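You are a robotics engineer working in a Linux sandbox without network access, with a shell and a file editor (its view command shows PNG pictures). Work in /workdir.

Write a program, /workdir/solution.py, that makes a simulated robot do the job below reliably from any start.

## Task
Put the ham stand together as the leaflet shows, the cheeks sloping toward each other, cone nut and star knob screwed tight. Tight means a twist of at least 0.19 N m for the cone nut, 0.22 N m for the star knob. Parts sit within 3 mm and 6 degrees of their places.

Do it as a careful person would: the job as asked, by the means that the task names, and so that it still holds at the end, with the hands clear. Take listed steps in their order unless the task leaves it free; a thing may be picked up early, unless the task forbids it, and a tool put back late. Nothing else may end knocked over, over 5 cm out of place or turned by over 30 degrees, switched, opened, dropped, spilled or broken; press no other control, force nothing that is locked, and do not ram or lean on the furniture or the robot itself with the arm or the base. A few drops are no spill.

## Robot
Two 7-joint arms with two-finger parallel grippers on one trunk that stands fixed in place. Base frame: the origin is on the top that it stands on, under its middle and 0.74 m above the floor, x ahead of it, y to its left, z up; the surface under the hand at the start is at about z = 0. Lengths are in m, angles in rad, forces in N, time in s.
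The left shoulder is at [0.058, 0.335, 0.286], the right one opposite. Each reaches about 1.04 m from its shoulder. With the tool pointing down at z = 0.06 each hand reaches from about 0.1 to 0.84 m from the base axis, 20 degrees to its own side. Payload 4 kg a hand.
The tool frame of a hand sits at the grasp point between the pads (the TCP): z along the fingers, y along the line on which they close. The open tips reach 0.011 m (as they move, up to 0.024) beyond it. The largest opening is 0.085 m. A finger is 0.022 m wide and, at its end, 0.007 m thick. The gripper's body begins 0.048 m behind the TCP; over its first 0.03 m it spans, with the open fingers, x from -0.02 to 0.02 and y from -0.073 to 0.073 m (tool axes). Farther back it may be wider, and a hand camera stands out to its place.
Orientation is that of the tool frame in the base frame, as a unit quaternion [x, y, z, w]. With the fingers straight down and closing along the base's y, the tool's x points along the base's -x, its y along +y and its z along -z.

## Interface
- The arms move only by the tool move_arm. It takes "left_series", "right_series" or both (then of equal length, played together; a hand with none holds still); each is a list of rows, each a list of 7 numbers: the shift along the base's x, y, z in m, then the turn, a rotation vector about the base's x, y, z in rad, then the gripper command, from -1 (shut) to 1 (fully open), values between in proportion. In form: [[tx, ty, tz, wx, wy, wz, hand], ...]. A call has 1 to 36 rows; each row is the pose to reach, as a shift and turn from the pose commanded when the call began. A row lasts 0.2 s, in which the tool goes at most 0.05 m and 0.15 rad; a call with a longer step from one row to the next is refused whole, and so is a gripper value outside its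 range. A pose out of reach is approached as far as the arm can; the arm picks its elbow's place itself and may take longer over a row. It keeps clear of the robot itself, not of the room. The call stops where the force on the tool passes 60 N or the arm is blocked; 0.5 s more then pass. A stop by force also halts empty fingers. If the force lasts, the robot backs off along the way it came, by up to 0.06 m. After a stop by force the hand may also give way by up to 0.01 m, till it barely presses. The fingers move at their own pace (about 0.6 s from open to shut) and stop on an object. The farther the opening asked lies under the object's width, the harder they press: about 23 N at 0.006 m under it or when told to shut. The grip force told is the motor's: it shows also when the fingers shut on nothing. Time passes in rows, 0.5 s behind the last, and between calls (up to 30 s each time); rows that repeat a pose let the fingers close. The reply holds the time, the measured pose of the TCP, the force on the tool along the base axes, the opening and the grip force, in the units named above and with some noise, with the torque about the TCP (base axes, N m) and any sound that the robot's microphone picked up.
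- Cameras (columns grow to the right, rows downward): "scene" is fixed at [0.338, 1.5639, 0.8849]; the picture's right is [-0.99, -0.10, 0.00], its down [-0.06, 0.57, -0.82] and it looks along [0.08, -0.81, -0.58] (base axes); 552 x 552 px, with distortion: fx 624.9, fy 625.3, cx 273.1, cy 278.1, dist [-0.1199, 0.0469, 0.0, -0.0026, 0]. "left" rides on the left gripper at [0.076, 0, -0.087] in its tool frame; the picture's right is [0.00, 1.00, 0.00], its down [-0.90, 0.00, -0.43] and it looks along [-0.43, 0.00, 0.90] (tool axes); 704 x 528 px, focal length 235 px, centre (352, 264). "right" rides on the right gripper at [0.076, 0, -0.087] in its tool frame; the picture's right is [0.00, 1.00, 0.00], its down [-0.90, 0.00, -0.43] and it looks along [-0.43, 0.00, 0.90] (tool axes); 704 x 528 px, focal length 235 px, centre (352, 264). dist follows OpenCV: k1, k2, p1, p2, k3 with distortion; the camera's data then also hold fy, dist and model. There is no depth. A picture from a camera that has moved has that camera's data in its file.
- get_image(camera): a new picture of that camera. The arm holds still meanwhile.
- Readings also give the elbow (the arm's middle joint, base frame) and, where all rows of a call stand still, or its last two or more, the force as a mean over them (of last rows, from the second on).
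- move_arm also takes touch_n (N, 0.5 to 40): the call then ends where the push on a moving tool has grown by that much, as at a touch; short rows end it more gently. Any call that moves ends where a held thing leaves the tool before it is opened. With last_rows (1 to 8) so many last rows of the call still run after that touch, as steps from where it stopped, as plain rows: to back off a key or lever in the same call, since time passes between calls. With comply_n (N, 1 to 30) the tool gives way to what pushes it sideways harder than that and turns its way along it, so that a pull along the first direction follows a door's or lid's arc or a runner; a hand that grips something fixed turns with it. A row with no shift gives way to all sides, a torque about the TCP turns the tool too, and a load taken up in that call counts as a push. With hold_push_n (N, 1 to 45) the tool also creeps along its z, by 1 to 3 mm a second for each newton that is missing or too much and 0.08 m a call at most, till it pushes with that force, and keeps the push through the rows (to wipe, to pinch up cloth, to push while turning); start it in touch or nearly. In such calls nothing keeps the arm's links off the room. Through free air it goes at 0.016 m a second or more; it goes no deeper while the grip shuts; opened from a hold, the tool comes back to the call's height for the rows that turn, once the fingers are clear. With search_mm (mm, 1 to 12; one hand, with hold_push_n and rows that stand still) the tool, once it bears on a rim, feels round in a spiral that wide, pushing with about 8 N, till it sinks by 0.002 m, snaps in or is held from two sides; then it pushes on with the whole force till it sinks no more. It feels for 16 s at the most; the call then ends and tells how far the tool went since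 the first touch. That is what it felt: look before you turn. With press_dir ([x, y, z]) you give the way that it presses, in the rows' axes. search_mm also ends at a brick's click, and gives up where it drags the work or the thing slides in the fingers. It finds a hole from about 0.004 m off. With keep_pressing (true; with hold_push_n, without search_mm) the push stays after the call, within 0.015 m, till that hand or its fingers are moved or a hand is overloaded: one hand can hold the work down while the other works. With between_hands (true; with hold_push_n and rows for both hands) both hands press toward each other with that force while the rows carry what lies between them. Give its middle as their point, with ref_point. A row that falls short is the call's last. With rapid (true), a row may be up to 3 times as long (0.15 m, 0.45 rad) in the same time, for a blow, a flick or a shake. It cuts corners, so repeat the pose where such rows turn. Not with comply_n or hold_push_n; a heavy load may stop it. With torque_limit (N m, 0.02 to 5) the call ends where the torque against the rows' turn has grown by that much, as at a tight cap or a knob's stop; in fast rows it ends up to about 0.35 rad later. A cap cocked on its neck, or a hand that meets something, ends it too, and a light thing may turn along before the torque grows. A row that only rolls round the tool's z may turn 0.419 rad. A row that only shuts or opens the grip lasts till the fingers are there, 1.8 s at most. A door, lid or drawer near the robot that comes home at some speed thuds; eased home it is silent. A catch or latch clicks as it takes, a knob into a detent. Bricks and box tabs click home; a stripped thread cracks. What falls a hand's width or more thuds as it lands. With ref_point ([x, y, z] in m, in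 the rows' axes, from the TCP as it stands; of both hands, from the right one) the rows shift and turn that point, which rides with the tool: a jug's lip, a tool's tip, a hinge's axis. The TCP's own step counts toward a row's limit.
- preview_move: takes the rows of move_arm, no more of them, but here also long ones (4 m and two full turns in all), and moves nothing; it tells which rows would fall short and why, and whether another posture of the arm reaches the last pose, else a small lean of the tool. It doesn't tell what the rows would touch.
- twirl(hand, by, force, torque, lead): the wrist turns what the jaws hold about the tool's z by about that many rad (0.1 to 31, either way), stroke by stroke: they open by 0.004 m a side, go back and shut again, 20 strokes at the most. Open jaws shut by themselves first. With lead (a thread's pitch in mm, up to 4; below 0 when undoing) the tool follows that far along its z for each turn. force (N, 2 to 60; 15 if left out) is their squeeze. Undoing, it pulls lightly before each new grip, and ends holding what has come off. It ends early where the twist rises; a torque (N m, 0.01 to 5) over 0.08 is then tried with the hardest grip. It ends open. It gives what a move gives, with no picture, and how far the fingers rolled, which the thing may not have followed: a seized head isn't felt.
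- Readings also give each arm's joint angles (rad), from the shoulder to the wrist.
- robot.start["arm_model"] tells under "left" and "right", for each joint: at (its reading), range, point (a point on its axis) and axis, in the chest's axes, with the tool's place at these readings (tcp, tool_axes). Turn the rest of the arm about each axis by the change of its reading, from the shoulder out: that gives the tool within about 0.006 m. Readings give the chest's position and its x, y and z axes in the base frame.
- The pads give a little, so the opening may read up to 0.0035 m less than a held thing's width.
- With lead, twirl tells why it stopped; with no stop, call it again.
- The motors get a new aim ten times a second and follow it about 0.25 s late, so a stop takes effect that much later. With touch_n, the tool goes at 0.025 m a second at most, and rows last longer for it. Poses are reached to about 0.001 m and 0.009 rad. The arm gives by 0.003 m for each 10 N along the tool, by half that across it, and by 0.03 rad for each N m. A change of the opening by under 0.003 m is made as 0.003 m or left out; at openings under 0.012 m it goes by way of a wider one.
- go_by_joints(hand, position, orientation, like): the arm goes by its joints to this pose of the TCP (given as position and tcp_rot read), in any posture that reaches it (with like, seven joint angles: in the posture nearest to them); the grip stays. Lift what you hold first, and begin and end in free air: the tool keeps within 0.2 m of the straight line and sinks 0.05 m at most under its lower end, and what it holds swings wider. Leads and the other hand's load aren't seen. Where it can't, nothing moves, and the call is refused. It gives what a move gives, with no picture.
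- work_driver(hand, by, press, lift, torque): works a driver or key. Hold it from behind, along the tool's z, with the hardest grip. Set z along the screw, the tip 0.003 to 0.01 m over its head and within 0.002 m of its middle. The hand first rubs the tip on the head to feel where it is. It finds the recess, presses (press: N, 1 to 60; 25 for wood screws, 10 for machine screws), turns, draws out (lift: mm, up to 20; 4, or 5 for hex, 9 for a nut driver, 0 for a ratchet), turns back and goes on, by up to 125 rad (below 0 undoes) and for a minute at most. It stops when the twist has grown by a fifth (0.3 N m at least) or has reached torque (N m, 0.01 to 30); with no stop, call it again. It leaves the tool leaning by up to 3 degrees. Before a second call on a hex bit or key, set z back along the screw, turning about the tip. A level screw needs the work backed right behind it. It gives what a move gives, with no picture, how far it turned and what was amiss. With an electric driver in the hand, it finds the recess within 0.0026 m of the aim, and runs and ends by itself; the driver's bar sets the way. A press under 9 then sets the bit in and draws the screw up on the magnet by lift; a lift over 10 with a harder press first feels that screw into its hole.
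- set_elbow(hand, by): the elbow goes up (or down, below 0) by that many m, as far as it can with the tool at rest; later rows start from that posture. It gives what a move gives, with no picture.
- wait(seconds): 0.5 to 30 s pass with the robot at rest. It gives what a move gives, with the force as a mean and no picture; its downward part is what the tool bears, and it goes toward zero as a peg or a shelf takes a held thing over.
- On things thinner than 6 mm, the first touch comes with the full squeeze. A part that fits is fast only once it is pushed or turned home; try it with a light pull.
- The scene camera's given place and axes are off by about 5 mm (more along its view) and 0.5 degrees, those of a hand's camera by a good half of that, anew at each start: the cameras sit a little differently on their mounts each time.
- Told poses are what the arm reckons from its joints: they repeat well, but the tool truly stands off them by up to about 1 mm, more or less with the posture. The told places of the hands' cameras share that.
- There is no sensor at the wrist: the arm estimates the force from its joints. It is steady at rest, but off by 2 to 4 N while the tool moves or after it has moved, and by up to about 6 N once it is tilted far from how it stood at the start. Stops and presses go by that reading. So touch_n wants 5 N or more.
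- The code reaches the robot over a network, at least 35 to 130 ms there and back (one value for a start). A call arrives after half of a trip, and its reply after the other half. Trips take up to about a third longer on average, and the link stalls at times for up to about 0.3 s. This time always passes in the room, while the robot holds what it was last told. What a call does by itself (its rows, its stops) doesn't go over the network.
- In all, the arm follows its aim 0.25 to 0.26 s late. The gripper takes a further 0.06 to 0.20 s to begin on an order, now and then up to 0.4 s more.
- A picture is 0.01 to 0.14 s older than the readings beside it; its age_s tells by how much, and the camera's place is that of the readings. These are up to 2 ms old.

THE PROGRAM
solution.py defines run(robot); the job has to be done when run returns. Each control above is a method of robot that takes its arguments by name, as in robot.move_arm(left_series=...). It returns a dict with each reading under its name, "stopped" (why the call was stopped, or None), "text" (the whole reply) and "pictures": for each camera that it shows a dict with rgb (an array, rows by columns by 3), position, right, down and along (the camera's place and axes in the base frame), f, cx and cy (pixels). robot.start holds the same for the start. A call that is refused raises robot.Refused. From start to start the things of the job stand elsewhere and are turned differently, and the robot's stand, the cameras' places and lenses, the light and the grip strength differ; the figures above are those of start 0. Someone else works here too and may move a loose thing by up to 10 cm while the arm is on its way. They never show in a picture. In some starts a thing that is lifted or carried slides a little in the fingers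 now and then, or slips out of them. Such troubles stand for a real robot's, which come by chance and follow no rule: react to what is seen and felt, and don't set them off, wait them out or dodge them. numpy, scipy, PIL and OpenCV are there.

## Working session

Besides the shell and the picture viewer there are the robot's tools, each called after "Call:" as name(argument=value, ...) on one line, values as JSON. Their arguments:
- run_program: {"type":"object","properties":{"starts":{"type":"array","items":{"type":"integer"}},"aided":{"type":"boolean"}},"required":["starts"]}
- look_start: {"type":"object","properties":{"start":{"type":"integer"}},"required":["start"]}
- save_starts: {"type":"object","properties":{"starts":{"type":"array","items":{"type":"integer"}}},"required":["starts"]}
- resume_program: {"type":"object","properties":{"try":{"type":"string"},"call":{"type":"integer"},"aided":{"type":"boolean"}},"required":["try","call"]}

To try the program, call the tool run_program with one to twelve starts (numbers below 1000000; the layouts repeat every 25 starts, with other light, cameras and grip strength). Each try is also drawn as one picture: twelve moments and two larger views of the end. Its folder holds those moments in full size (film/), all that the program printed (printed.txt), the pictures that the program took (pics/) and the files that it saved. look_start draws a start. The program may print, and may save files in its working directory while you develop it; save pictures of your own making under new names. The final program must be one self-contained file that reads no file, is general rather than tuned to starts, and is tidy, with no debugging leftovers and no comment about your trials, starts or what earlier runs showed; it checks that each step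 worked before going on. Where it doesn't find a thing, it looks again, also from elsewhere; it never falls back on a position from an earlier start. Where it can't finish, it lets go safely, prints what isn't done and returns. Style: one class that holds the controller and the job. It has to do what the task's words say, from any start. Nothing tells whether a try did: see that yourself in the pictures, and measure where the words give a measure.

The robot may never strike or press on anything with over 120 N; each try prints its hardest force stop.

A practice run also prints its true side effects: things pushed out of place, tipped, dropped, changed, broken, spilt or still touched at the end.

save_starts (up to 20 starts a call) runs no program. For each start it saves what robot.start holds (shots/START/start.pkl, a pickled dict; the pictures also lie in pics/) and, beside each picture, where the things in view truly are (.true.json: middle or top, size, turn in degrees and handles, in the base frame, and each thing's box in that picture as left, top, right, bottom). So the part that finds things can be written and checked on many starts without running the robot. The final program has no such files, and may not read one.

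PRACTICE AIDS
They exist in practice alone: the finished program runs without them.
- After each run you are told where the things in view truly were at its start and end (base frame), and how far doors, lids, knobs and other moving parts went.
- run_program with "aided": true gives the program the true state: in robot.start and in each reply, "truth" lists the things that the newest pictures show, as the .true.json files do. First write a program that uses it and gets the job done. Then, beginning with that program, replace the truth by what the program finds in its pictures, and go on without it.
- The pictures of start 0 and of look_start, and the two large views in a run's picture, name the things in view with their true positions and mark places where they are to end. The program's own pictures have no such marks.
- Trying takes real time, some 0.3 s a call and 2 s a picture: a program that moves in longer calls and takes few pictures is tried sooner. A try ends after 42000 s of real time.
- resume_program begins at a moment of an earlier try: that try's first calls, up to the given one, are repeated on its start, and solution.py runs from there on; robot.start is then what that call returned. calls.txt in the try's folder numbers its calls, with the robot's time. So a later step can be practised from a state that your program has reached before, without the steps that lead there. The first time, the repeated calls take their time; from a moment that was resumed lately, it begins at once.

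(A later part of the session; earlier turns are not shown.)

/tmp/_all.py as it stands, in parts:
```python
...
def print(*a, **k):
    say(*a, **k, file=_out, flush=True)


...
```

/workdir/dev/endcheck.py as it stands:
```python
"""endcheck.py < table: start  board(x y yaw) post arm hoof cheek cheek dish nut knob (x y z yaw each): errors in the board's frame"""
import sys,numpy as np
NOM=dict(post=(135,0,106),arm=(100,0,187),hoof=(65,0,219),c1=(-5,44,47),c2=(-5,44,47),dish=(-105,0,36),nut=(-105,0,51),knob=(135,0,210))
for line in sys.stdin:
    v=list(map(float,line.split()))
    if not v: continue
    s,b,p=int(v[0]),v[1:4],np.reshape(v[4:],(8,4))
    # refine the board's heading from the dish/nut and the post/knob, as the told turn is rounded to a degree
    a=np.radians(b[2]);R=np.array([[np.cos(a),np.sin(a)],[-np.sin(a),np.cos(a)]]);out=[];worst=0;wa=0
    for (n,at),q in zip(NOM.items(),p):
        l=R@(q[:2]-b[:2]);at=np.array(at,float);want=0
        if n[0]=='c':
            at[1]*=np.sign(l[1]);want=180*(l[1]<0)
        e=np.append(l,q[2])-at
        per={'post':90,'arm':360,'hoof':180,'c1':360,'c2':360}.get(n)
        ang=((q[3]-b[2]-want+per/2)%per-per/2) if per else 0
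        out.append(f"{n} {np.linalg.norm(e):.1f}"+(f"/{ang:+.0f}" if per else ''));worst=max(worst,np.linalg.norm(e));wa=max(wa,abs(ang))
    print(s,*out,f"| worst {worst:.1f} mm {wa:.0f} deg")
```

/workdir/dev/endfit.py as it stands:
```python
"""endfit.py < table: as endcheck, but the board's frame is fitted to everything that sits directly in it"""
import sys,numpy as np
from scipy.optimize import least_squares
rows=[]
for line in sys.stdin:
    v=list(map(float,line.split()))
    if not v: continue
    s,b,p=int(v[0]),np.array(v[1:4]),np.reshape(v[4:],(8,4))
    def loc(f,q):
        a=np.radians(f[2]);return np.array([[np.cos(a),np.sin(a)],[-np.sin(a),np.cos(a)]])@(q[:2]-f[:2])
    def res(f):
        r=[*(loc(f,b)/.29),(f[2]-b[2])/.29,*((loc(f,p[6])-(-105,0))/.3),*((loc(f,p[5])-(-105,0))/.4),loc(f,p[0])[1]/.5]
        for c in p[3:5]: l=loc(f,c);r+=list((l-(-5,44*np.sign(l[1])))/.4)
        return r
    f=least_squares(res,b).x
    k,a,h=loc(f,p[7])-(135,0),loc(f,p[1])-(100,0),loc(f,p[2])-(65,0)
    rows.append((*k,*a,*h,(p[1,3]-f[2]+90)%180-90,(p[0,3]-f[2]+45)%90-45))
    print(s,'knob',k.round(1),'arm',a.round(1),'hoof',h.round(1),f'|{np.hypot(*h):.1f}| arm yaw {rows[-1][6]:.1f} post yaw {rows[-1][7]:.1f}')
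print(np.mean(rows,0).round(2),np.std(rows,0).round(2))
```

Call:
run_program(starts=[272,273,274,275,276,277,278,279,280,281,282,283])

```text
start 272: the program ran to its end; ended at 1770 s after 755 calls; force stops 0; side effects: none; picture: runs/052_start272/film.png
truly, at the start (base frame, m): ham stand board middle [0.521, -0.336, 0.02], turned 46.0 degrees; stand post middle [0.233, -0.069, 0.1], turned -43.0 degrees; stand arm middle [0.345, -0.133, 0.009], turned -45.0 degrees; hoof rest middle [0.238, -0.174, 0.049], turned 139.0 degrees; side cheek middle [0.598, -0.596, 0.039], turned 10.0 degrees; side cheek middle [0.81, -0.636, 0.039], turned 122.0 degrees; steel dish middle [0.769, -0.505, 0.008], turned 55.0 degrees; cone nut middle [0.923, -0.586, 0.014], turned -11.0 degrees; star knob middle [0.298, 0.039, 0.014], turned -60.0 degrees; parts block middle [0.279, -0.21, 0.013], turned 139.0 degrees; leaflet middle [0.236, -0.541, 0.133], turned 136.0 degrees; cheek holder middle [0.721, -0.651, 0.013], turned 135.0 degrees
truly, at the end (base frame, m): ham stand board middle [0.52, -0.335, 0.02], turned 45.0 degrees; stand post middle [0.615, -0.239, 0.106], turned -45.0 degrees; stand arm middle [0.59, -0.263, 0.187], turned 44.0 degrees; hoof rest middle [0.565, -0.287, 0.219], turned 44.0 degrees; side cheek middle [0.486, -0.308, 0.047], turned 45.0 degrees; side cheek middle [0.548, -0.37, 0.047], turned -135.0 degrees; steel dish middle [0.447, -0.41, 0.036], turned 6.0 degrees; cone nut middle [0.447, -0.41, 0.051], turned 50.0 degrees; star knob middle [0.615, -0.239, 0.21], turned -158.0 degrees; leaflet middle [0.236, -0.541, 0.133], turned 136.0 degrees
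steel dish: the grip missed the steel dish; trying again
steel dish: the steel dish slipped out of the fingers; trying again
cone nut: the cone nut slipped out of the fingers; trying again
The ham stand is put together.

start 273: the program ran to its end; ended at 1548 s after 611 calls; force stops 0; side effects: none; picture: runs/052_start273/film.png
truly, at the start (base frame, m): ham stand board middle [0.514, -0.329, 0.02], turned 137.0 degrees; stand post middle [0.588, -0.195, 0.1], turned -123.0 degrees; stand arm middle [0.372, -0.027, 0.009], turned 34.0 degrees; hoof rest middle [0.17, -0.155, 0.049], turned 164.0 degrees; side cheek middle [0.827, -0.663, 0.039], turned 163.0 degrees; side cheek middle [0.539, -0.557, 0.039], turned -32.0 degrees; steel dish middle [0.781, -0.439, 0.008], turned 17.0 degrees; cone nut middle [0.714, -0.519, 0.014], turned -20.0 degrees; star knob middle [0.215, 0.005, 0.014], turned -129.0 degrees; leaflet middle [0.351, -0.608, 0.133], turned 139.0 degrees; cheek holder middle [0.686, -0.615, 0.013], turned 135.0 degrees; parts block middle [0.223, -0.171, 0.013], turned 164.0 degrees
truly, at the end (base frame, m): ham stand board middle [0.514, -0.329, 0.02], turned 136.0 degrees; stand post middle [0.416, -0.236, 0.106], turned -133.0 degrees; stand arm middle [0.441, -0.26, 0.187], turned 136.0 degrees; hoof rest middle [0.466, -0.284, 0.219], turned 137.0 degrees; side cheek middle [0.487, -0.364, 0.047], turned 136.0 degrees; side cheek middle [0.548, -0.301, 0.047], turned -43.0 degrees; steel dish middle [0.59, -0.401, 0.036], turned 88.0 degrees; cone nut middle [0.59, -0.401, 0.051], turned 83.0 degrees; star knob middle [0.416, -0.236, 0.21], turned -178.0 degrees; leaflet middle [0.351, -0.608, 0.133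], turned 139.0 degrees
The ham stand is put together.

start 274: the program ran to its end; ended at 1815 s after 717 calls; force stops 0; side effects: none; picture: runs/052_start274/film.png
truly, at the start (base frame, m): ham stand board middle [0.317, 0.442, 0.02], turned -133.0 degrees; stand post middle [-0.035, 0.28, 0.1], turned 168.0 degrees; stand arm middle [0.17, 0.5, 0.009], turned -137.0 degrees; hoof rest middle [0.082, 0.189, 0.049], turned -136.0 degrees; side cheek middle [0.338, 0.677, 0.039], turned -104.0 degrees; side cheek middle [0.366, 0.273, 0.039], turned -127.0 degrees; steel dish middle [0.515, 0.692, 0.008], turned -142.0 degrees; cone nut middle [0.455, 0.373, 0.014], turned -131.0 degrees; star knob middle [0.135, 0.076, 0.014], turned 30.0 degrees; leaflet middle [0.484, 0.123, 0.133], turned -133.0 degrees; cheek holder middle [0.58, 0.58, 0.013], turned -135.0 degrees; parts block middle [0.122, 0.227, 0.013], turned -136.0 degrees
truly, at the end (base frame, m): ham stand board middle [0.317, 0.441, 0.02], turned -133.0 degrees; stand post middle [0.225, 0.342, 0.106], turned -133.0 degrees; stand arm middle [0.249, 0.368, 0.187], turned -132.0 degrees; hoof rest middle [0.272, 0.394, 0.219], turned -132.0 degrees; side cheek middle [0.352, 0.415, 0.047], turned -133.0 degrees; side cheek middle [0.288, 0.475, 0.047], turned 47.0 degrees; steel dish middle [0.388, 0.518, 0.036], turned -118.0 degrees; cone nut middle [0.389, 0.518, 0.051], turned -40.0 degrees; star knob middle [0.225, 0.342, 0.21], turned -30.0 degrees
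The ham stand is put together.

start 275: the program ran to its end; ended at 2059 s after 837 calls; force stops 0; side effects: none; picture: runs/052_start275/film.png
truly, at the start (base frame, m): ham stand board middle [0.445, 0.381, 0.02], turned -134.0 degrees; stand post middle [0.259, 0.25, 0.1], turned -168.0 degrees; stand arm middle [0.288, 0.487, 0.009], turned 53.0 degrees; hoof rest middle [0.218, 0.082, 0.049], turned -142.0 degrees; side cheek middle [0.774, 0.659, 0.039], turned 82.0 degrees; side cheek middle [0.662, 0.736, 0.039], turned 99.0 degrees; steel dish middle [0.497, 0.684, 0.008], turned 43.0 degrees; cone nut middle [0.744, 0.413, 0.014], turned -173.0 degrees; star knob middle [0.102, 0.049, 0.014], turned 161.0 degrees; cheek holder middle [0.651, 0.58, 0.013], turned -135.0 degrees; leaflet middle [0.579, 0.158, 0.133], turned -130.0 degrees; parts block middle [0.261, 0.116, 0.013], turned -142.0 degrees
truly, at the end (base frame, m): ham stand board middle [0.444, 0.381, 0.02], turned -134.0 degrees; stand post middle [0.351, 0.284, 0.106], turned -134.0 degrees; stand arm middle [0.375, 0.309, 0.187], turned -135.0 degrees; hoof rest middle [0.4, 0.333, 0.219], turned 45.0 degrees; side cheek middle [0.416, 0.416, 0.047], turned 46.0 degrees; side cheek middle [0.48, 0.355, 0.047], turned -134.0 degrees; steel dish middle [0.517, 0.457, 0.036], turned 24.0 degrees; cone nut middle [0.517, 0.457, 0.051], turned 129.0 degrees; star knob middle [0.351, 0.284, 0.21], turned -146.0 degrees
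second cheek: the second cheek slipped out of the fingers; trying again
The ham stand is put together.

start 276: the program ran to its end; ended at 1554 s after 651 calls; force stops 0; side effects: none; picture: runs/052_start276/film.png
truly, at the start (base frame, m): ham stand board middle [0.467, -0.291, 0.02], turned -120.0 degrees; stand post middle [0.167, 0.024, 0.1], turned 59.0 degrees; stand arm middle [0.256, 0.018, 0.009], turned -124.0 degrees; hoof rest middle [0.203, -0.137, 0.049], turned 128.0 degrees; side cheek middle [0.665, -0.436, 0.039], turned 72.0 degrees; side cheek middle [0.73, -0.344, 0.039], turned 126.0 degrees; steel dish middle [0.741, -0.51, 0.008], turned -159.0 degrees; cone nut middle [0.488, -0.552, 0.014], turned 103.0 degrees; star knob middle [0.136, -0.229, 0.014], turned -33.0 degrees; leaflet middle [0.275, -0.58, 0.133], turned 129.0 degrees; parts block middle [0.237, -0.18, 0.013], turned 128.0 degrees; cheek holder middle [0.686, -0.615, 0.013], turned 135.0 degrees
truly, at the end (base frame, m): ham stand board middle [0.467, -0.292, 0.02], turned -120.0 degrees; stand post middle [0.401, -0.409, 0.106], turned 151.0 degrees; stand arm middle [0.418, -0.379, 0.187], turned -121.0 degrees; hoof rest middle [0.436, -0.349, 0.219], turned 60.0 degrees; side cheek middle [0.431, -0.266, 0.047], turned 61.0 degrees; side cheek middle [0.508, -0.309, 0.047], turned -120.0 degrees; steel dish middle [0.519, -0.201, 0.036], turned -109.0 degrees; cone nut middle [0.519, -0.2, 0.051], turned -65.0 degrees; star knob middle [0.401, -0.409, 0.21], turned -79.0 degrees; leaflet middle [0.271, -0.577, 0.133], turned 131.0 degrees
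The ham stand is put together.

start 277: the program ran to its end; ended at 1492 s after 604 calls; force stops 0; side effects: none; picture: runs/052_start277/film.png
truly, at the start (base frame, m): ham stand board middle [0.502, -0.165, 0.02], turned 135.0 degrees; stand post middle [0.205, 0.057, 0.1], turned -97.0 degrees; stand arm middle [0.276, -0.033, 0.009], turned 77.0 degrees; hoof rest middle [0.146, -0.098, 0.049], turned 146.0 degrees; side cheek middle [0.843, -0.503, 0.039], turned 132.0 degrees; side cheek middle [0.426, -0.328, 0.039], turned -81.0 degrees; steel dish middle [0.658, -0.406, 0.008], turned 62.0 degrees; cone nut middle [0.782, -0.543, 0.014], turned 78.0 degrees; star knob middle [0.109, 0.1, 0.014], turned -112.0 degrees; leaflet middle [0.301, -0.53, 0.133], turned 133.0 degrees; cheek holder middle [0.615, -0.544, 0.013], turned 135.0 degrees
truly, at the end (base frame, m): ham stand board middle [0.502, -0.164, 0.02], turned 135.0 degrees; stand post middle [0.406, -0.069, 0.106], turned -135.0 degrees; stand arm middle [0.43, -0.094, 0.187], turned 134.0 degrees; hoof rest middle [0.455, -0.119, 0.219], turned 134.0 degrees; side cheek middle [0.474, -0.199, 0.047], turned 135.0 degrees; side cheek middle [0.537, -0.137, 0.047], turned -45.0 degrees; steel dish middle [0.576, -0.238, 0.036], turned 76.0 degrees; cone nut middle [0.576, -0.239, 0.051], turned 84.0 degrees; star knob middle [0.406, -0.069, 0.21], turned 172.0 degrees; leaflet middle [0.301, -0.53, 0.133], turned 133.0 degrees
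The ham stand is put together.

start 278: the program ran to its end; ended at 2001 s after 872 calls; force stops 1, the hardest at 60 N; side effects: none; picture: runs/052_start278/film.png
truly, at the start (base frame, m): ham stand board middle [0.541, -0.192, 0.02], turned 136.0 degrees; stand post middle [0.404, -0.27, 0.1], turned 144.0 degrees; stand arm middle [0.409, 0.084, 0.009], turned -171.0 degrees; hoof rest middle [0.236, -0.006, 0.049], turned 124.0 degrees; side cheek middle [0.857, -0.311, 0.039], turned 169.0 degrees; side cheek middle [0.457, -0.299, 0.039], turned -127.0 degrees; steel dish middle [0.743, -0.341, 0.008], turned 52.0 degrees; cone nut middle [0.83, -0.458, 0.014], turned 104.0 degrees; star knob middle [0.54, -0.006, 0.014], turned -116.0 degrees; leaflet middle [0.33, -0.494, 0.133], turned 134.0 degrees; parts block middle [0.267, -0.052, 0.013], turned 124.0 degrees
truly, at the end (base frame, m): ham stand board middle [0.54, -0.192, 0.02], turned 135.0 degrees; stand post middle [0.444, -0.097, 0.106], turned 135.0 degrees; stand arm middle [0.469, -0.122, 0.187], turned 134.0 degrees; hoof rest middle [0.493, -0.147, 0.219], turned 134.0 degrees; side cheek middle [0.575, -0.164, 0.047], turned -45.0 degrees; side cheek middle [0.513, -0.227, 0.047], turned 135.0 degrees; steel dish middle [0.615, -0.266, 0.036], turned 64.0 degrees; cone nut middle [0.615, -0.266, 0.051], turned -133.0 degrees; star knob middle [0.444, -0.097, 0.21], turned -123.0 degrees; leaflet middle [0.33, -0.494, 0.133], turned 134.0 degrees
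steel dish: the steel dish slipped out of the fingers; trying again
cone nut: the cone nut is not where it was seen; trying again
first cheek: the first cheek slipped out of the fingers; trying again
first cheek: the first cheek slipped out of the fingers; trying again
The ham stand is put together.

start 279: the program ran to its end; ended at 1715 s after 729 calls; force stops 0; side effects: none; picture: runs/052_start279/film.png
truly, at the start (base frame, m): ham stand board middle [0.543, -0.251, 0.02], turned 143.0 degrees; stand post middle [0.319, 0.148, 0.1], turned 98.0 degrees; stand arm middle [0.263, -0.002, 0.009], turned 106.0 degrees; hoof rest middle [0.136, -0.088, 0.049], turned 147.0 degrees; side cheek middle [0.504, -0.477, 0.039], turned 56.0 degrees; side cheek middle [0.749, -0.48, 0.039], turned -171.0 degrees; steel dish middle [0.845, -0.377, 0.008], turned -105.0 degrees; cone nut middle [0.684, -0.436, 0.014], turned 178.0 degrees; star knob middle [0.114, 0.017, 0.014], turned -59.0 degrees; leaflet middle [0.31, -0.539, 0.133], turned 139.0 degrees; parts block middle [0.182, -0.118, 0.013], turned 147.0 degrees; cheek holder middle [0.686, -0.545, 0.013], turned 135.0 degrees
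truly, at the end (base frame, m): ham stand board middle [0.543, -0.25, 0.02], turned 143.0 degrees; stand post middle [0.434, -0.17, 0.106], turned 143.0 degrees; stand arm middle [0.462, -0.191, 0.187], turned 142.0 degrees; hoof rest middle [0.489, -0.213, 0.219], turned -38.0 degrees; side cheek middle [0.573, -0.218, 0.047], turned -36.0 degrees; side cheek middle [0.52, -0.289, 0.047], turned 143.0 degrees; steel dish middle [0.626, -0.313, 0.036], turned -133.0 degrees; cone nut middle [0.627, -0.313, 0.051], turned 89.0 degrees; star knob middle [0.434, -0.17, 0.21], turned -119.0 degrees; leaflet middle [0.31, -0.539, 0.133], turned 139.0 degrees
The ham stand is put together.

start 280: the program ran to its end; ended at 1391 s after 551 calls; force stops 0; side effects: none; picture: runs/052_start280/film.png
truly, at the start (base frame, m): ham stand board middle [0.635, -0.245, 0.02], turned 141.0 degrees; stand post middle [0.464, 0.033, 0.1], turned -43.0 degrees; stand arm middle [0.461, -0.373, 0.009], turned 83.0 degrees; hoof rest middle [0.193, -0.113, 0.049], turned 124.0 degrees; side cheek middle [0.573, -0.43, 0.039], turned -130.0 degrees; side cheek middle [0.672, -0.642, 0.039], turned 130.0 degrees; steel dish middle [0.892, -0.433, 0.008], turned -133.0 degrees; cone nut middle [0.637, -0.545, 0.014], turned 62.0 degrees; star knob middle [0.391, -0.29, 0.014], turned 38.0 degrees; leaflet middle [0.344, -0.508, 0.133], turned 135.0 degrees; parts block middle [0.224, -0.158, 0.013], turned 124.0 degrees
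truly, at the end (base frame, m): ham stand board middle [0.635, -0.244, 0.02], turned 141.0 degrees; stand post middle [0.53, -0.16, 0.106], turned -39.0 degrees; stand arm middle [0.556, -0.183, 0.187], turned 140.0 degrees; hoof rest middle [0.583, -0.205, 0.219], turned 139.0 degrees; side cheek middle [0.667, -0.213, 0.047], turned -38.0 degrees; side cheek middle [0.612, -0.282, 0.047], turned 141.0 degrees; steel dish middle [0.717, -0.31, 0.036], turned -117.0 degrees; cone nut middle [0.717, -0.31, 0.051], turned 39.0 degrees; star knob middle [0.53, -0.16, 0.21], turned 0.0 degrees; leaflet middle [0.344, -0.508, 0.133], turned 135.0 degrees
The ham stand is put together.

start 281: the program ran to its end; ended at 1438 s after 564 calls; force stops 0; side effects: none; picture: runs/052_start281/film.png
truly, at the start (base frame, m): ham stand board middle [0.545, -0.282, 0.02], turned 134.0 degrees; stand post middle [0.313, -0.275, 0.1], turned -54.0 degrees; stand arm middle [0.251, 0.021, 0.009], turned -116.0 degrees; hoof rest middle [0.146, -0.083, 0.049], turned 128.0 degrees; side cheek middle [0.768, -0.394, 0.039], turned 13.0 degrees; side cheek middle [0.833, -0.34, 0.039], turned 105.0 degrees; steel dish middle [0.427, -0.381, 0.008], turned 62.0 degrees; cone nut middle [0.567, -0.579, 0.014], turned -29.0 degrees; star knob middle [0.391, -0.066, 0.014], turned -19.0 degrees; leaflet middle [0.316, -0.538, 0.133], turned 139.0 degrees; cheek holder middle [0.686, -0.545, 0.013], turned 135.0 degrees
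truly, at the end (base frame, m): ham stand board middle [0.544, -0.282, 0.02], turned 134.0 degrees; stand post middle [0.451, -0.185, 0.106], turned -46.0 degrees; stand arm middle [0.475, -0.211, 0.187], turned 133.0 degrees; hoof rest middle [0.498, -0.236, 0.219], turned -47.0 degrees; side cheek middle [0.516, -0.316, 0.047], turned 134.0 degrees; side cheek middle [0.579, -0.255, 0.047], turned -46.0 degrees; steel dish middle [0.618, -0.358, 0.036], turned -16.0 degrees; cone nut middle [0.617, -0.358, 0.051], turned -129.0 degrees; star knob middle [0.451, -0.185, 0.21], turned -74.0 degrees; leaflet middle [0.316, -0.538, 0.133], turned 139.0 degrees
The ham stand is put together.

start 282: the program ran to its end; ended at 2007 s after 872 calls; force stops 0; side effects: none; picture: runs/052_start282/film.png
truly, at the start (base frame, m): ham stand board middle [0.551, -0.23, 0.02], turned -134.0 degrees; stand post middle [0.197, -0.019, 0.1], turned -40.0 degrees; stand arm middle [0.417, 0.021, 0.009], turned -117.0 degrees; hoof rest middle [0.216, -0.109, 0.049], turned 137.0 degrees; side cheek middle [0.858, -0.447, 0.039], turned -84.0 degrees; side cheek middle [0.68, -0.375, 0.039], turned 134.0 degrees; steel dish middle [0.775, -0.33, 0.008], turned -67.0 degrees; cone nut middle [0.968, -0.461, 0.014], turned -52.0 degrees; star knob middle [0.535, -0.052, 0.014], turned -112.0 degrees; leaflet middle [0.408, -0.535, 0.133], turned 137.0 degrees; parts block middle [0.256, -0.146, 0.013], turned 137.0 degrees; cheek holder middle [0.756, -0.545, 0.013], turned 135.0 degrees
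truly, at the end (base frame, m): ham stand board middle [0.551, -0.23, 0.02], turned -134.0 degrees; stand post middle [0.457, -0.328, 0.106], turned -134.0 degrees; stand arm middle [0.482, -0.303, 0.187], turned -135.0 degrees; hoof rest middle [0.507, -0.278, 0.219], turned 45.0 degrees; side cheek middle [0.522, -0.196, 0.047], turned 46.0 degrees; side cheek middle [0.586, -0.257, 0.047], turned -134.0 degrees; steel dish middle [0.624, -0.154, 0.036], turned -62.0 degrees; cone nut middle [0.623, -0.154, 0.051], turned -99.0 degrees; star knob middle [0.457, -0.327, 0.21], turned -155.0 degrees
arm: the arm slipped out of the fingers; trying again
arm: the arm slipped out of the fingers; trying again
arm: the arm slipped out of the fingers; trying again
hoof rest: the hoof rest slipped out of the fingers; trying again
The ham stand is put together.

start 283: the program ran to its end; ended at 3212 s after 1586 calls; force stops 0; side effects: none; picture: runs/052_start283/film.png
truly, at the start (base frame, m): ham stand board middle [0.516, -0.282, 0.02], turned 37.0 degrees; stand post middle [0.416, -0.027, 0.1], turned 152.0 degrees; stand arm middle [0.514, -0.024, 0.009], turned 126.0 degrees; hoof rest middle [0.229, -0.179, 0.049], turned 149.0 degrees; side cheek middle [0.861, -0.526, 0.039], turned 56.0 degrees; side cheek middle [0.642, -0.532, 0.039], turned 80.0 degrees; steel dish middle [0.763, -0.437, 0.008], turned 158.0 degrees; cone nut middle [0.613, -0.432, 0.014], turned -26.0 degrees; star knob middle [0.33, -0.04, 0.014], turned -145.0 degrees; leaflet middle [0.348, -0.552, 0.133], turned 138.0 degrees; cheek holder middle [0.756, -0.615, 0.013], turned 135.0 degrees; parts block middle [0.276, -0.207, 0.013], turned 149.0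 degrees
truly, at the end (base frame, m): ham stand board middle [0.516, -0.282, 0.02], turned 37.0 degrees; stand post middle [0.624, -0.2, 0.106], turned 127.0 degrees; stand arm middle [0.596, -0.221, 0.187], turned 36.0 degrees; hoof rest middle [0.568, -0.241, 0.219], turned 35.0 degrees; side cheek middle [0.539, -0.32, 0.047], turned -143.0 degrees; side cheek middle [0.486, -0.25, 0.047], turned 37.0 degrees; steel dish middle [0.433, -0.346, 0.036], turned 115.0 degrees; cone nut middle [0.433, -0.346, 0.051], turned -106.0 degrees; star knob middle [0.624, -0.2, 0.21], turned 140.0 degrees; leaflet middle [0.348, -0.552, 0.133], turned 138.0 degrees
steel dish: the steel dish slipped out of the fingers; trying again
arm: the arm slipped out of the fingers; trying again
arm: the arm doesn't go in; trying again
hoof rest: the hoof rest has slid down and hangs by a thinner part; trying again
hoof rest: the hoof rest doesn't go in; trying again
hoof rest: the hoof rest slipped out of the fingers; trying again
hoof rest: the hoof rest slipped out of the fingers; trying again
The ham stand is put together.
```

```bash
cd /workdir && cat > dev/end052.txt <<'EOF'
272 520 -335 45  615 -239 106 -45  590 -263 187 44  565 -287 219 44  486 -308 47 45  548 -370 47 -135  447 -410 36 0  447 -410 51 0  615 -239 210 0
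273 514 -329 136  416 -236 106 -133  441 -260 187 136  466 -284 219 137  487 -364 47 136  548 -301 47 -43  590 -401 36 0  590 -401 51 0  416 -236 210 0
274 317 441 -133  225 342 106 -133  249 368 187 -132  272 394 219 -132  352 415 47 -133  288 475 47 47  388 518 36 0  389 518 51 0  225 342 210 0
275 444 381 -134  351 284 106 -134  375 309 187 -135  400 333 219 45  416 416 47 46  480 355 47 -134  517 457 36 0  517 457 51 0  351 284 210 0
276 467 -292 -120  401 -409 106 151  418 -379 187 -121  436 -349 219 60  431 -266 47 61  508 -309 47 -120  519 -201 36 0  519 -200 51 0  401 -409 210 0
277 502 -164 135  406 -69 106 -135  430 -94 187 134  455 -119 219 134  474 -199 47 135  537 -137 47 -45  576 -238 36 0  576 -239 51 0  406 -69 210 0
278 540 -192 135  444 -97 106 135  469 -122 187 134  493 -147 219 134  575 -164 47 -45  513 -227 47 135  615 -266 36 0  615 -266 51 0  444 -97 210 0
279 543 -250 143  434 -170 106 143  462 -191 187 142  489 -213 219 -38  573 -218 47 -36  520 -289 47 143  626 -313 36 0  627 -313 51 0  434 -170 210 0
280 635 -244 141  530 -160 106 -39  556 -183 187 140  583 -205 219 139  667 -213 47 -38  612 -282 47 141  717 -310 36 0  717 -310 51 0  530 -160 210 0
281 544 -282 134  451 -185 106 -46  475 -211 187 133  498 -236 219 -47  516 -316 47 134  579 -255 47 -46  618 -358 36 0  617 -358 51 0  451 -185 210 0
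282 551 -230 -134  457 -328 106 -134  482 -303 187 -135  507 -278 219 45  522 -196 47 46  586 -257 47 -134  624 -154 36 0  623 -154 51 0  457 -327 210 0
283 516 -282 37  624 -200 106 127  596 -221 187 36  568 -241 219 35  539 -320 47 -143  486 -250 47 37  433 -346 36 0  433 -346 51 0  624 -200 210 0
EOF
python3 dev/endcheck.py < dev/end052.txt; echo; python3 dev/endfit.py < dev/end052.txt; echo; cmp solution.py dev/solution_045.py && echo final-in-place; ls runs/052_start278
```

```text
272 post 0.7/+0 arm 1.5/-1 hoof 2.3/-1 c1 0.9/+0 c2 0.6/+0 dish 1.5 nut 1.5 knob 0.7 | worst 2.3 mm 1 deg
273 post 1.2/+1 arm 1.2/+0 hoof 1.3/+1 c1 0.1/+0 c2 0.2/+1 dish 1.0 nut 1.0 knob 1.2 | worst 1.3 mm 1 deg
274 post 0.3/+0 arm 0.2/+1 hoof 0.9/+1 c1 0.7/+0 c2 0.4/+0 dish 0.6 nut 0.4 knob 0.3 | worst 0.9 mm 1 deg
275 post 0.8/+0 arm 0.5/-1 hoof 1.7/-1 c1 0.9/+0 c2 1.3/+0 dish 0.5 nut 0.5 knob 0.8 | worst 1.7 mm 1 deg
276 post 1.5/+1 arm 1.1/-1 hoof 1.7/+0 c1 0.5/+1 c2 0.8/+0 dish 0.5 nut 1.2 knob 1.5 | worst 1.7 mm 1 deg
277 post 0.7/+0 arm 1.5/-1 hoof 1.4/-1 c1 0.6/+0 c2 0.7/+0 dish 0.3 nut 0.8 knob 0.7 | worst 1.5 mm 1 deg
278 post 0.7/+0 arm 0.8/-1 hoof 1.4/-1 c1 0.6/+0 c2 0.7/+0 dish 0.8 nut 0.8 knob 0.7 | worst 1.4 mm 1 deg
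279 post 1.7/+0 arm 1.6/-1 hoof 3.0/-1 c1 0.5/+1 c2 1.0/+0 dish 0.9 nut 0.2 knob 1.7 | worst 3.0 mm 1 deg
280 post 1.0/+0 arm 2.3/-1 hoof 2.4/-2 c1 0.4/+1 c2 1.0/+0 dish 0.4 nut 0.4 knob 1.0 | worst 2.4 mm 2 deg
281 post 0.8/+0 arm 1.0/-1 hoof 1.1/-1 c1 0.2/+0 c2 0.1/+0 dish 1.2 nut 0.5 knob 0.8 | worst 1.2 mm 1 deg
282 post 0.9/+0 arm 1.2/-1 hoof 1.7/-1 c1 0.8/+0 c2 0.1/+0 dish 0.5 nut 1.0 knob 0.2 | worst 1.7 mm 1 deg
283 post 0.8/+0 arm 0.8/-1 hoof 1.9/-2 c1 0.5/+0 c2 0.5/+0 dish 1.2 nut 1.2 knob 0.8 | worst 1.9 mm 2 deg

272 knob [-0.1  0.2] arm [0.3 1.1] hoof [0.6 2.1] |2.2| arm yaw -1.4 post yaw -0.4
273 knob [-0.   0.2] arm [0.3 0.4] hoof [0.6 0.5] |0.8| arm yaw -0.4 post yaw 0.6
274 knob [0.2 0.4] arm [-0.2  0.2] hoof [ 0.1 -0.7] |0.7| arm yaw 1.0 post yaw -0.0
275 knob [-0.2  0.2] arm [0.2 0.2] hoof [0.6 1.6] |1.7| arm yaw -1.2 post yaw -0.2
276 knob [-0.5  0.3] arm [0.  0.3] hoof [0.1 1.1] |1.1| arm yaw -1.4 post yaw 0.6
277 knob [0.2 0.5] arm [0.5 1.2] hoof [0.2 1.2] |1.2| arm yaw -1.0 post yaw 0.0
278 knob [0.3 0.2] arm [-0.1  0.3] hoof [0.3 1.2] |1.3| arm yaw -1.3 post yaw -0.3
279 knob [0.1 0.5] arm [0.1 0.6] hoof [0.3 2.1] |2.2| arm yaw -1.3 post yaw -0.3
280 knob [-0.2  0.3] arm [0.1 1.9] hoof [0.3 2.1] |2.2| arm yaw -1.2 post yaw -0.2
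281 knob [-0.4 -0.2] arm [-0.7  0.5] hoof [0.3 1.3] |1.3| arm yaw -0.9 post yaw 0.1
282 knob [-0.1 -0.7] arm [0.3 0.8] hoof [-0.   1.6] |1.6| arm yaw -1.3 post yaw -0.3
283 knob [ 0.4 -0.1] arm [0.4 0.2] hoof [1.  1.3] |1.7| arm yaw -1.4 post yaw -0.4
[-0.02  0.14  0.1   0.65  0.36  1.29 -0.98 -0.06] [0.26 0.32 0.32 0.5  0.28 0.76 0.65 0.32]

final-in-place
calls.txt
film
film.png
pics
printed.txt
solution.py
```

```bash
cd /workdir && head -5 runs/052_start278/calls.txt | cut -c1-300; echo ...; grep -n -i "force\b\|60 N\|stop" runs/052_start278/calls.txt | grep -v -i "touch" | cut -c1-260 | head -30; echo; for s in 272 273 274 275 276 277 278 279 280 281 282 283; do echo -n "$s twirls: "; grep -c twirl runs/052_start$s/calls.txt; done
```

```text
1 1.7 s move_arm
2 4.5 s move_arm
3 5.7 s move_arm
4 7.7 s move_arm
5 13.4 s move_arm
...

272 twirls: 12
273 twirls: 12
274 twirls: 12
275 twirls: 12
276 twirls: 12
277 twirls: 12
278 twirls: 12
279 twirls: 12
280 twirls: 12
281 twirls: 12
282 twirls: 12
283 twirls: 12
```

View /workdir/runs/052_start278/film.png

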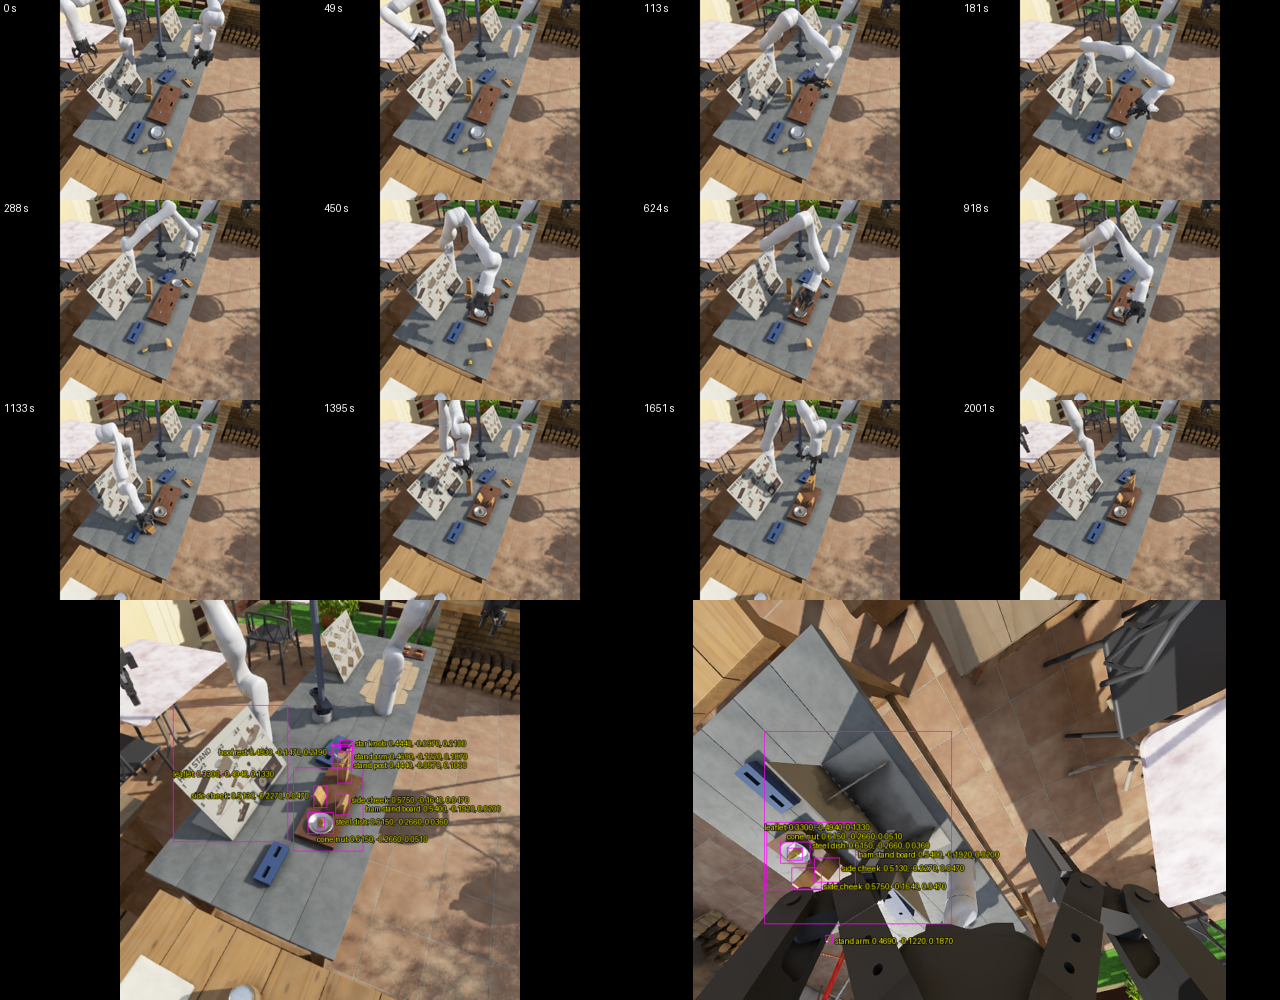

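```bash
cd /workdir && cat runs/052_start278/printed.txt; echo; awk '{printf "%s:%s:%s ", $1,$2,substr($4,1,2)} END{print ""}' runs/052_start278/calls.txt | tr ' ' '\n' | grep -v ':mo$' | tr '\n' ' ' | fold -w 240
cat > solution.py <<'EOF'
def run(robot):
    s = robot.start
    print(s.get("stopped"), s["right_position"], s["right_tcp_rot"], s["right_wrist_force"], s["right_gripper_width"], s["right_elbow"])
EOF
```

```text
steel dish: the steel dish slipped out of the fingers; trying again
cone nut: the cone nut is not where it was seen; trying again
first cheek: the first cheek slipped out of the fingers; trying again
first cheek: the first cheek slipped out of the fingers; trying again
The ham stand is put together.

7:18.9:se 12:25.6:ge 15:30.0:ge 18:34.6:ge 21:42.3:se 23:43.4:ge 27:49.2:ge 31:56.9:ge 35:90.5:ge 38:97.7:se 41:101.6:ge 43:105.4:se 46:108.7:ge 50:114.3:ge 53:120.9:se 55:122.0:ge 58:126.2:ge 62:139.0:se 64:140.1:ge 65:141.6:se 68:148.9:se
 70:153.0:se 72:154.1:ge 74:157.5:se 78:166.0:ge 89:185.0:ge 93:189.1:ge 96:198.0:se 98:199.1:ge 102:209.6:se 104:214.4:se 106:215.6:ge 107:216.9:se 111:222.9:ge 115:230.6:ge 118:237.9:se 120:241.8:se 122:242.9:ge 124:246.9:se 128:255.3:ge 
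134:264.8:ge 136:273.1:se 139:277.0:ge 146:291.2:ge 149:297.8:se 151:298.9:ge 156:310.0:ge 162:319.9:ge 166:328.1:ge 168:330.9:ge 171:336.3:ge 177:347.1:ge 180:355.8:se 182:356.9:ge 184:360.1:se 187:364.1:ge 192:372.2:ge 197:382.1:ge 201:39
7.4:ge 207:408.2:ge 211:412.6:ge 213:418.0:se 215:422.7:se 217:423.8:ge 222:434.3:ge 227:444.4:ge 232:453.3:ge 236:460.2:ge 241:480.1:ge 247:489.7:ge 250:509.3:se 253:513.0:ge 263:531.7:ge 265:536.4:se 267:541.8:se 269:542.9:ge 274:554.5:se
 276:555.6:ge 282:565.5:ge 283:567.5:se 286:576.7:se 288:581.5:se 290:582.7:ge 293:586.7:ge 295:590.1:ge 296:591.6:se 298:595.2:se 300:596.3:ge 302:599.6:ge 303:601.4:se 306:604.4:ge 308:607.7:ge 331:642.8:ge 334:646.5:ge 337:652.6:se 339:6
53.6:ge 342:691.8:tw 344:736.4:tw 346:771.7:tw 348:816.2:tw 350:855.6:tw 352:869.3:tw 357:879.5:se 359:880.5:ge 361:885.7:se 363:890.7:se 365:891.8:ge 369:897.8:ge 373:907.4:se 375:908.5:ge 380:919.0:ge 386:934.3:ge 392:944.0:ge 399:960.1:g
e 403:964.1:ge 406:973.1:se 408:974.2:ge 412:984.6:se 414:989.9:se 416:991.0:ge 420:996.8:ge 423:1003.6:se 425:1008.3:se 427:1009.4:ge 431:1020.5:se 433:1024.7:se 435:1025.8:ge 437:1031.6:se 441:1037.8:ge 444:1041.8:ge 448:1049.9:ge 459:106
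8.0:ge 463:1072.0:ge 465:1077.6:se 467:1083.0:se 469:1084.1:ge 473:1095.1:se 475:1099.5:se 477:1100.6:ge 480:1104.7:ge 484:1109.7:ge 486:1114.1:se 488:1115.2:ge 492:1126.2:se 494:1127.3:ge 500:1137.1:ge 502:1146.0:se 504:1150.6:se 506:1151.
7:ge 511:1163.2:se 514:1167.2:ge 516:1172.2:se 518:1177.2:se 520:1178.5:ge 522:1182.2:se 525:1190.2:se 528:1194.3:ge 534:1203.8:ge 538:1215.6:se 540:1216.7:ge 542:1219.2:ge 545:1225.2:ge 551:1234.2:ge 554:1240.1:se 556:1241.2:ge 560:1246.8:
ge 564:1252.7:ge 568:1260.2:ge 572:1273.7:se 574:1274.7:ge 580:1284.1:ge 582:1292.0:se 584:1293.3:ge 590:1308.0:se 592:1309.1:ge 594:1314.3:se 596:1318.9:se 598:1320.0:ge 600:1323.3:se 603:1325.7:ge 609:1335.5:ge 613:1344.2:ge 615:1346.8:ge
 618:1353.0:ge 623:1362.7:se 625:1363.8:ge 628:1372.8:se 630:1373.9:ge 634:1380.2:ge 638:1384.6:ge 642:1392.9:ge 646:1398.2:ge 652:1407.7:ge 654:1412.6:se 656:1413.7:ge 658:1416.8:ge 659:1418.9:se 662:1421.6:ge 664:1424.7:ge 667:1431.0:ge 6
73:1440.2:ge 676:1448.9:se 678:1450.0:ge 682:1457.2:ge 686:1463.5:ge 688:1468.7:se 690:1473.8:se 692:1474.9:ge 697:1483.0:ge 703:1492.5:ge 706:1498.6:ge 708:1502.1:ge 711:1508.9:ge 717:1518.1:ge 720:1526.6:se 722:1527.7:ge 726:1533.1:ge 730
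:1539.5:ge 733:1548.2:se 735:1549.3:ge 738:1554.7:se 740:1555.8:ge 746:1565.8:ge 749:1571.5:ge 751:1574.1:ge 762:1591.2:ge 765:1599.2:se 767:1600.3:ge 769:1603.5:se 773:1610.7:ge 776:1651.0:tw 778:1698.9:tw 780:1736.3:tw 782:1784.2:tw 784:1
827.6:tw 786:1841.8:tw 791:1851.1:se 793:1852.2:ge 797:1860.5:ge 801:1866.8:ge 805:1873.0:ge 808:1881.1:se 810:1882.3:ge 812:1886.8:se 816:1892.3:ge 822:1902.1:ge 826:1909.6:ge 828:1912.6:ge 831:1918.4:ge 837:1928.1:ge 840:1936.5:se 842:193
7.7:ge 844:1944.0:se 848:1951.8:ge 856:1973.2:se 858:1974.3:ge 862:1982.6:ge 866:1988.5:ge 871:1999.6:se  
```

Call:
resume_program(try="052_start278", call=400)

```text
start 278: the program ran to its end; ended at 961 s after 0 calls; force stops 0; side effects: none; picture: runs/053_start278/film.png
truly, at the start (base frame, m): ham stand board middle [0.541, -0.192, 0.02], turned 136.0 degrees; stand post middle [0.404, -0.27, 0.1], turned 144.0 degrees; stand arm middle [0.409, 0.084, 0.009], turned -171.0 degrees; hoof rest middle [0.236, -0.006, 0.049], turned 124.0 degrees; side cheek middle [0.857, -0.311, 0.039], turned 169.0 degrees; side cheek middle [0.457, -0.299, 0.039], turned -127.0 degrees; steel dish middle [0.743, -0.341, 0.008], turned 52.0 degrees; cone nut middle [0.83, -0.458, 0.014], turned 104.0 degrees; star knob middle [0.54, -0.006, 0.014], turned -116.0 degrees; leaflet middle [0.33, -0.494, 0.133], turned 134.0 degrees; parts block middle [0.267, -0.052, 0.013], turned 124.0 degrees
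truly, at the end (base frame, m): ham stand board middle [0.54, -0.192, 0.02], turned 135.0 degrees; stand post middle [0.404, -0.27, 0.1], turned 144.0 degrees; stand arm middle [0.409, 0.084, 0.009], turned -171.0 degrees; hoof rest middle [0.236, -0.006, 0.049], turned 124.0 degrees; side cheek middle [0.685, -0.352, 0.016], turned 109.0 degrees; side cheek middle [0.457, -0.299, 0.039], turned -127.0 degrees; steel dish middle [0.615, -0.267, 0.036], turned 64.0 degrees; cone nut middle [0.615, -0.266, 0.051], turned -133.0 degrees; star knob middle [0.54, -0.006, 0.014], turned -116.0 degrees; cheek holder middle [0.686, -0.474, 0.013], turned 135.0 degrees; leaflet middle [0.33, -0.494, 0.133], turned 134.0 degrees; parts block middle [0.267, -0.052, 0.013], turned 124.0 degrees
None [0.553, -0.1919, 0.3093] [0.989, -0.001, 0.149, 0.001] [-3.5, -1.0, 0.2] 0.0853 [0.1771, -0.2961, 0.6891]
```

```bash
cd /workdir && cat > dev/probe_stop.py <<'EOF'
def run(robot):
    s = robot.start
    print(s.get("stopped"), s["right_position"], s["right_tcp_rot"], s["right_wrist_force"], s["right_gripper_width"], s["right_elbow"])
EOF
cp dev/probe_stop.py solution.py; ls runs/053_start278; wc -l runs/053_start278/calls.txt
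```

```text
calls.txt
film
film.png
printed.txt
solution.py
400 runs/053_start278/calls.txt
```

Call:
resume_program(try="052_start278", call=640)

```text
start 278: the program ran to its end; ended at 1386 s after 0 calls; force stops 1, the hardest at 60 N; side effects: none; picture: runs/054_start278/film.png
truly, at the start (base frame, m): ham stand board middle [0.541, -0.192, 0.02], turned 136.0 degrees; stand post middle [0.404, -0.27, 0.1], turned 144.0 degrees; stand arm middle [0.409, 0.084, 0.009], turned -171.0 degrees; hoof rest middle [0.236, -0.006, 0.049], turned 124.0 degrees; side cheek middle [0.857, -0.311, 0.039], turned 169.0 degrees; side cheek middle [0.457, -0.299, 0.039], turned -127.0 degrees; steel dish middle [0.743, -0.341, 0.008], turned 52.0 degrees; cone nut middle [0.83, -0.458, 0.014], turned 104.0 degrees; star knob middle [0.54, -0.006, 0.014], turned -116.0 degrees; leaflet middle [0.33, -0.494, 0.133], turned 134.0 degrees; parts block middle [0.267, -0.052, 0.013], turned 124.0 degrees
truly, at the end (base frame, m): ham stand board middle [0.54, -0.192, 0.02], turned 135.0 degrees; stand post middle [0.404, -0.27, 0.1], turned 144.0 degrees; stand arm middle [0.409, 0.084, 0.009], turned -171.0 degrees; hoof rest middle [0.236, -0.006, 0.049], turned 124.0 degrees; side cheek middle [0.534, -0.207, 0.04], turned -45.0 degrees; side cheek middle [0.501, -0.233, 0.064], turned 135.0 degrees; steel dish middle [0.615, -0.267, 0.036], turned 64.0 degrees; cone nut middle [0.615, -0.266, 0.051], turned -133.0 degrees; star knob middle [0.54, -0.006, 0.014], turned -116.0 degrees; leaflet middle [0.33, -0.494, 0.133], turned 134.0 degrees; parts block middle [0.267, -0.052, 0.013], turned 124.0 degrees; cheek holder middle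 [0.686, -0.474, 0.013], turned 135.0 degrees
None [0.4185, -0.2975, 0.2945] [0.866, -0.499, -0.002, -0.001] [-0.1, 1.0, -1.1] 0.0849 [0.121, -0.3079, 0.7019]
```

```bash
cd /workdir && cp dev/solution_045.py solution.py && cmp solution.py dev/solution_045.py && echo restored
```

```text
restored
```

```bash
cd /workdir && ls runs/052_start278/pics | head -8; ls runs/052_start278/pics | wc -l; ls runs/052_start278/film; cat dev/mont.py; python3 - <<'EOF'
calls=[l.split() for l in open('/workdir/runs/052_start278/calls.txt')]
g=[c for c in calls if c[3].startswith('get_image')]
print(len(g)); print([(i,c[0]) for i,c in enumerate(g) if 380<=int(c[0])<=660])
EOF
```

```text
000_left.json
000_left.png
000_right.json
000_right.png
000_scene.json
000_scene.png
016_right.json
016_right.png
328
00_0s.png
01_49s.png
02_113s.png
03_181s.png
04_288s.png
05_450s.png
06_624s.png
07_918s.png
08_1133s.png
09_1395s.png
10_1651s.png
11_2001s.png
import sys,cv2,numpy as np
def mont(ims,cols,w=None):
    if w: ims=[cv2.resize(i,(w,int(i.shape[0]*w/i.shape[1])),interpolation=cv2.INTER_AREA) for i in ims]
    h=max(i.shape[0] for i in ims);W=max(i.shape[1] for i in ims)
    rows=(len(ims)+cols-1)//cols
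    o=np.zeros((rows*h,cols*W,3),np.uint8)
    for k,i in enumerate(ims):
        o[k//cols*h:k//cols*h+i.shape[0],k%cols*W:k%cols*W+i.shape[1]]=i
    return o
if __name__=='__main__':
    out=sys.argv[1];cols=int(sys.argv[2]);w=int(sys.argv[3])
    ims=[]
    for f in sys.argv[4:]:
        i=cv2.imread(f); 
        if w: i=cv2.resize(i,(w,int(i.shape[0]*w/i.shape[1])),interpolation=cv2.INTER_AREA if w<i.shape[1] else cv2.INTER_CUBIC)
        cv2.putText(i,f[-28:],(3,14),0,0.45,(0,255,255),1); ims.append(i)
    cv2.imwrite(out,mont(ims,cols))
161
[(66, '380'), (67, '386'), (68, '392'), (69, '399'), (70, '403'), (71, '408'), (72, '416'), (73, '420'), (74, '427'), (75, '435'), (76, '441'), (77, '444'), (78, '448'), (79, '459'), (80, '463'), (81, '469'), (82, '477'), (83, '480'), (84, '484'), (85, '488'), (86, '494'), (87, '500'), (88, '506'), (89, '514'), (90, '520'), (91, '528'), (92, '534'), (93, '540'), (94, '542'), (95, '545'), (96, '551'), (97, '556'), (98, '560'), (99, '564'), (100, '568'), (101, '574'), (102, '580'), (103, '584'), (104, '592'), (105, '598'), (106, '603'), (107, '609'), (108, '613'), (109, '615'), (110, '618'), (111, '625'), (112, '630'), (113, '634'), (114, '638'), (115, '642'), (116, '646'), (117, '652'), (118, '656'), (119, '658')]
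```

```bash
cd /workdir && ls runs/052_start278/pics/*.png | sed 's/.*pics.//' | sed -n 70,125p | tr '\n' ' '; rm -f v/a.png; python3 dev/mont.py v/a.png 7 260 $(ls runs/052_start278/pics/*.png | sed -n 73,121p)
```

```text
430_right.png 436_right.png 442_right.png 449_right.png 453_right.png 459_right.png 467_right.png 471_right.png 478_right.png 487_right.png 493_right.png 496_right.png 500_right.png 511_right.png 515_right.png 522_right.png 530_right.png 533_right.png 537_right.png 541_right.png 547_right.png 554_right.png 560_right.png 568_right.png 574_right.png 583_right.png 589_right.png 595_right.png 597_right.png 600_right.png 606_right.png 611_right.png 615_right.png 619_right.png 624_right.png 630_right.png 636_right.png 640_right.png 648_right.png 654_right.png 660_right.png 666_right.png 670_right.png 672_right.png 675_right.png 682_right.png 687_right.png 691_right.png 695_right.png 699_right.png 704_right.png 710_right.png 714_right.png 716_right.png 720_right.png 722_right.png 
```

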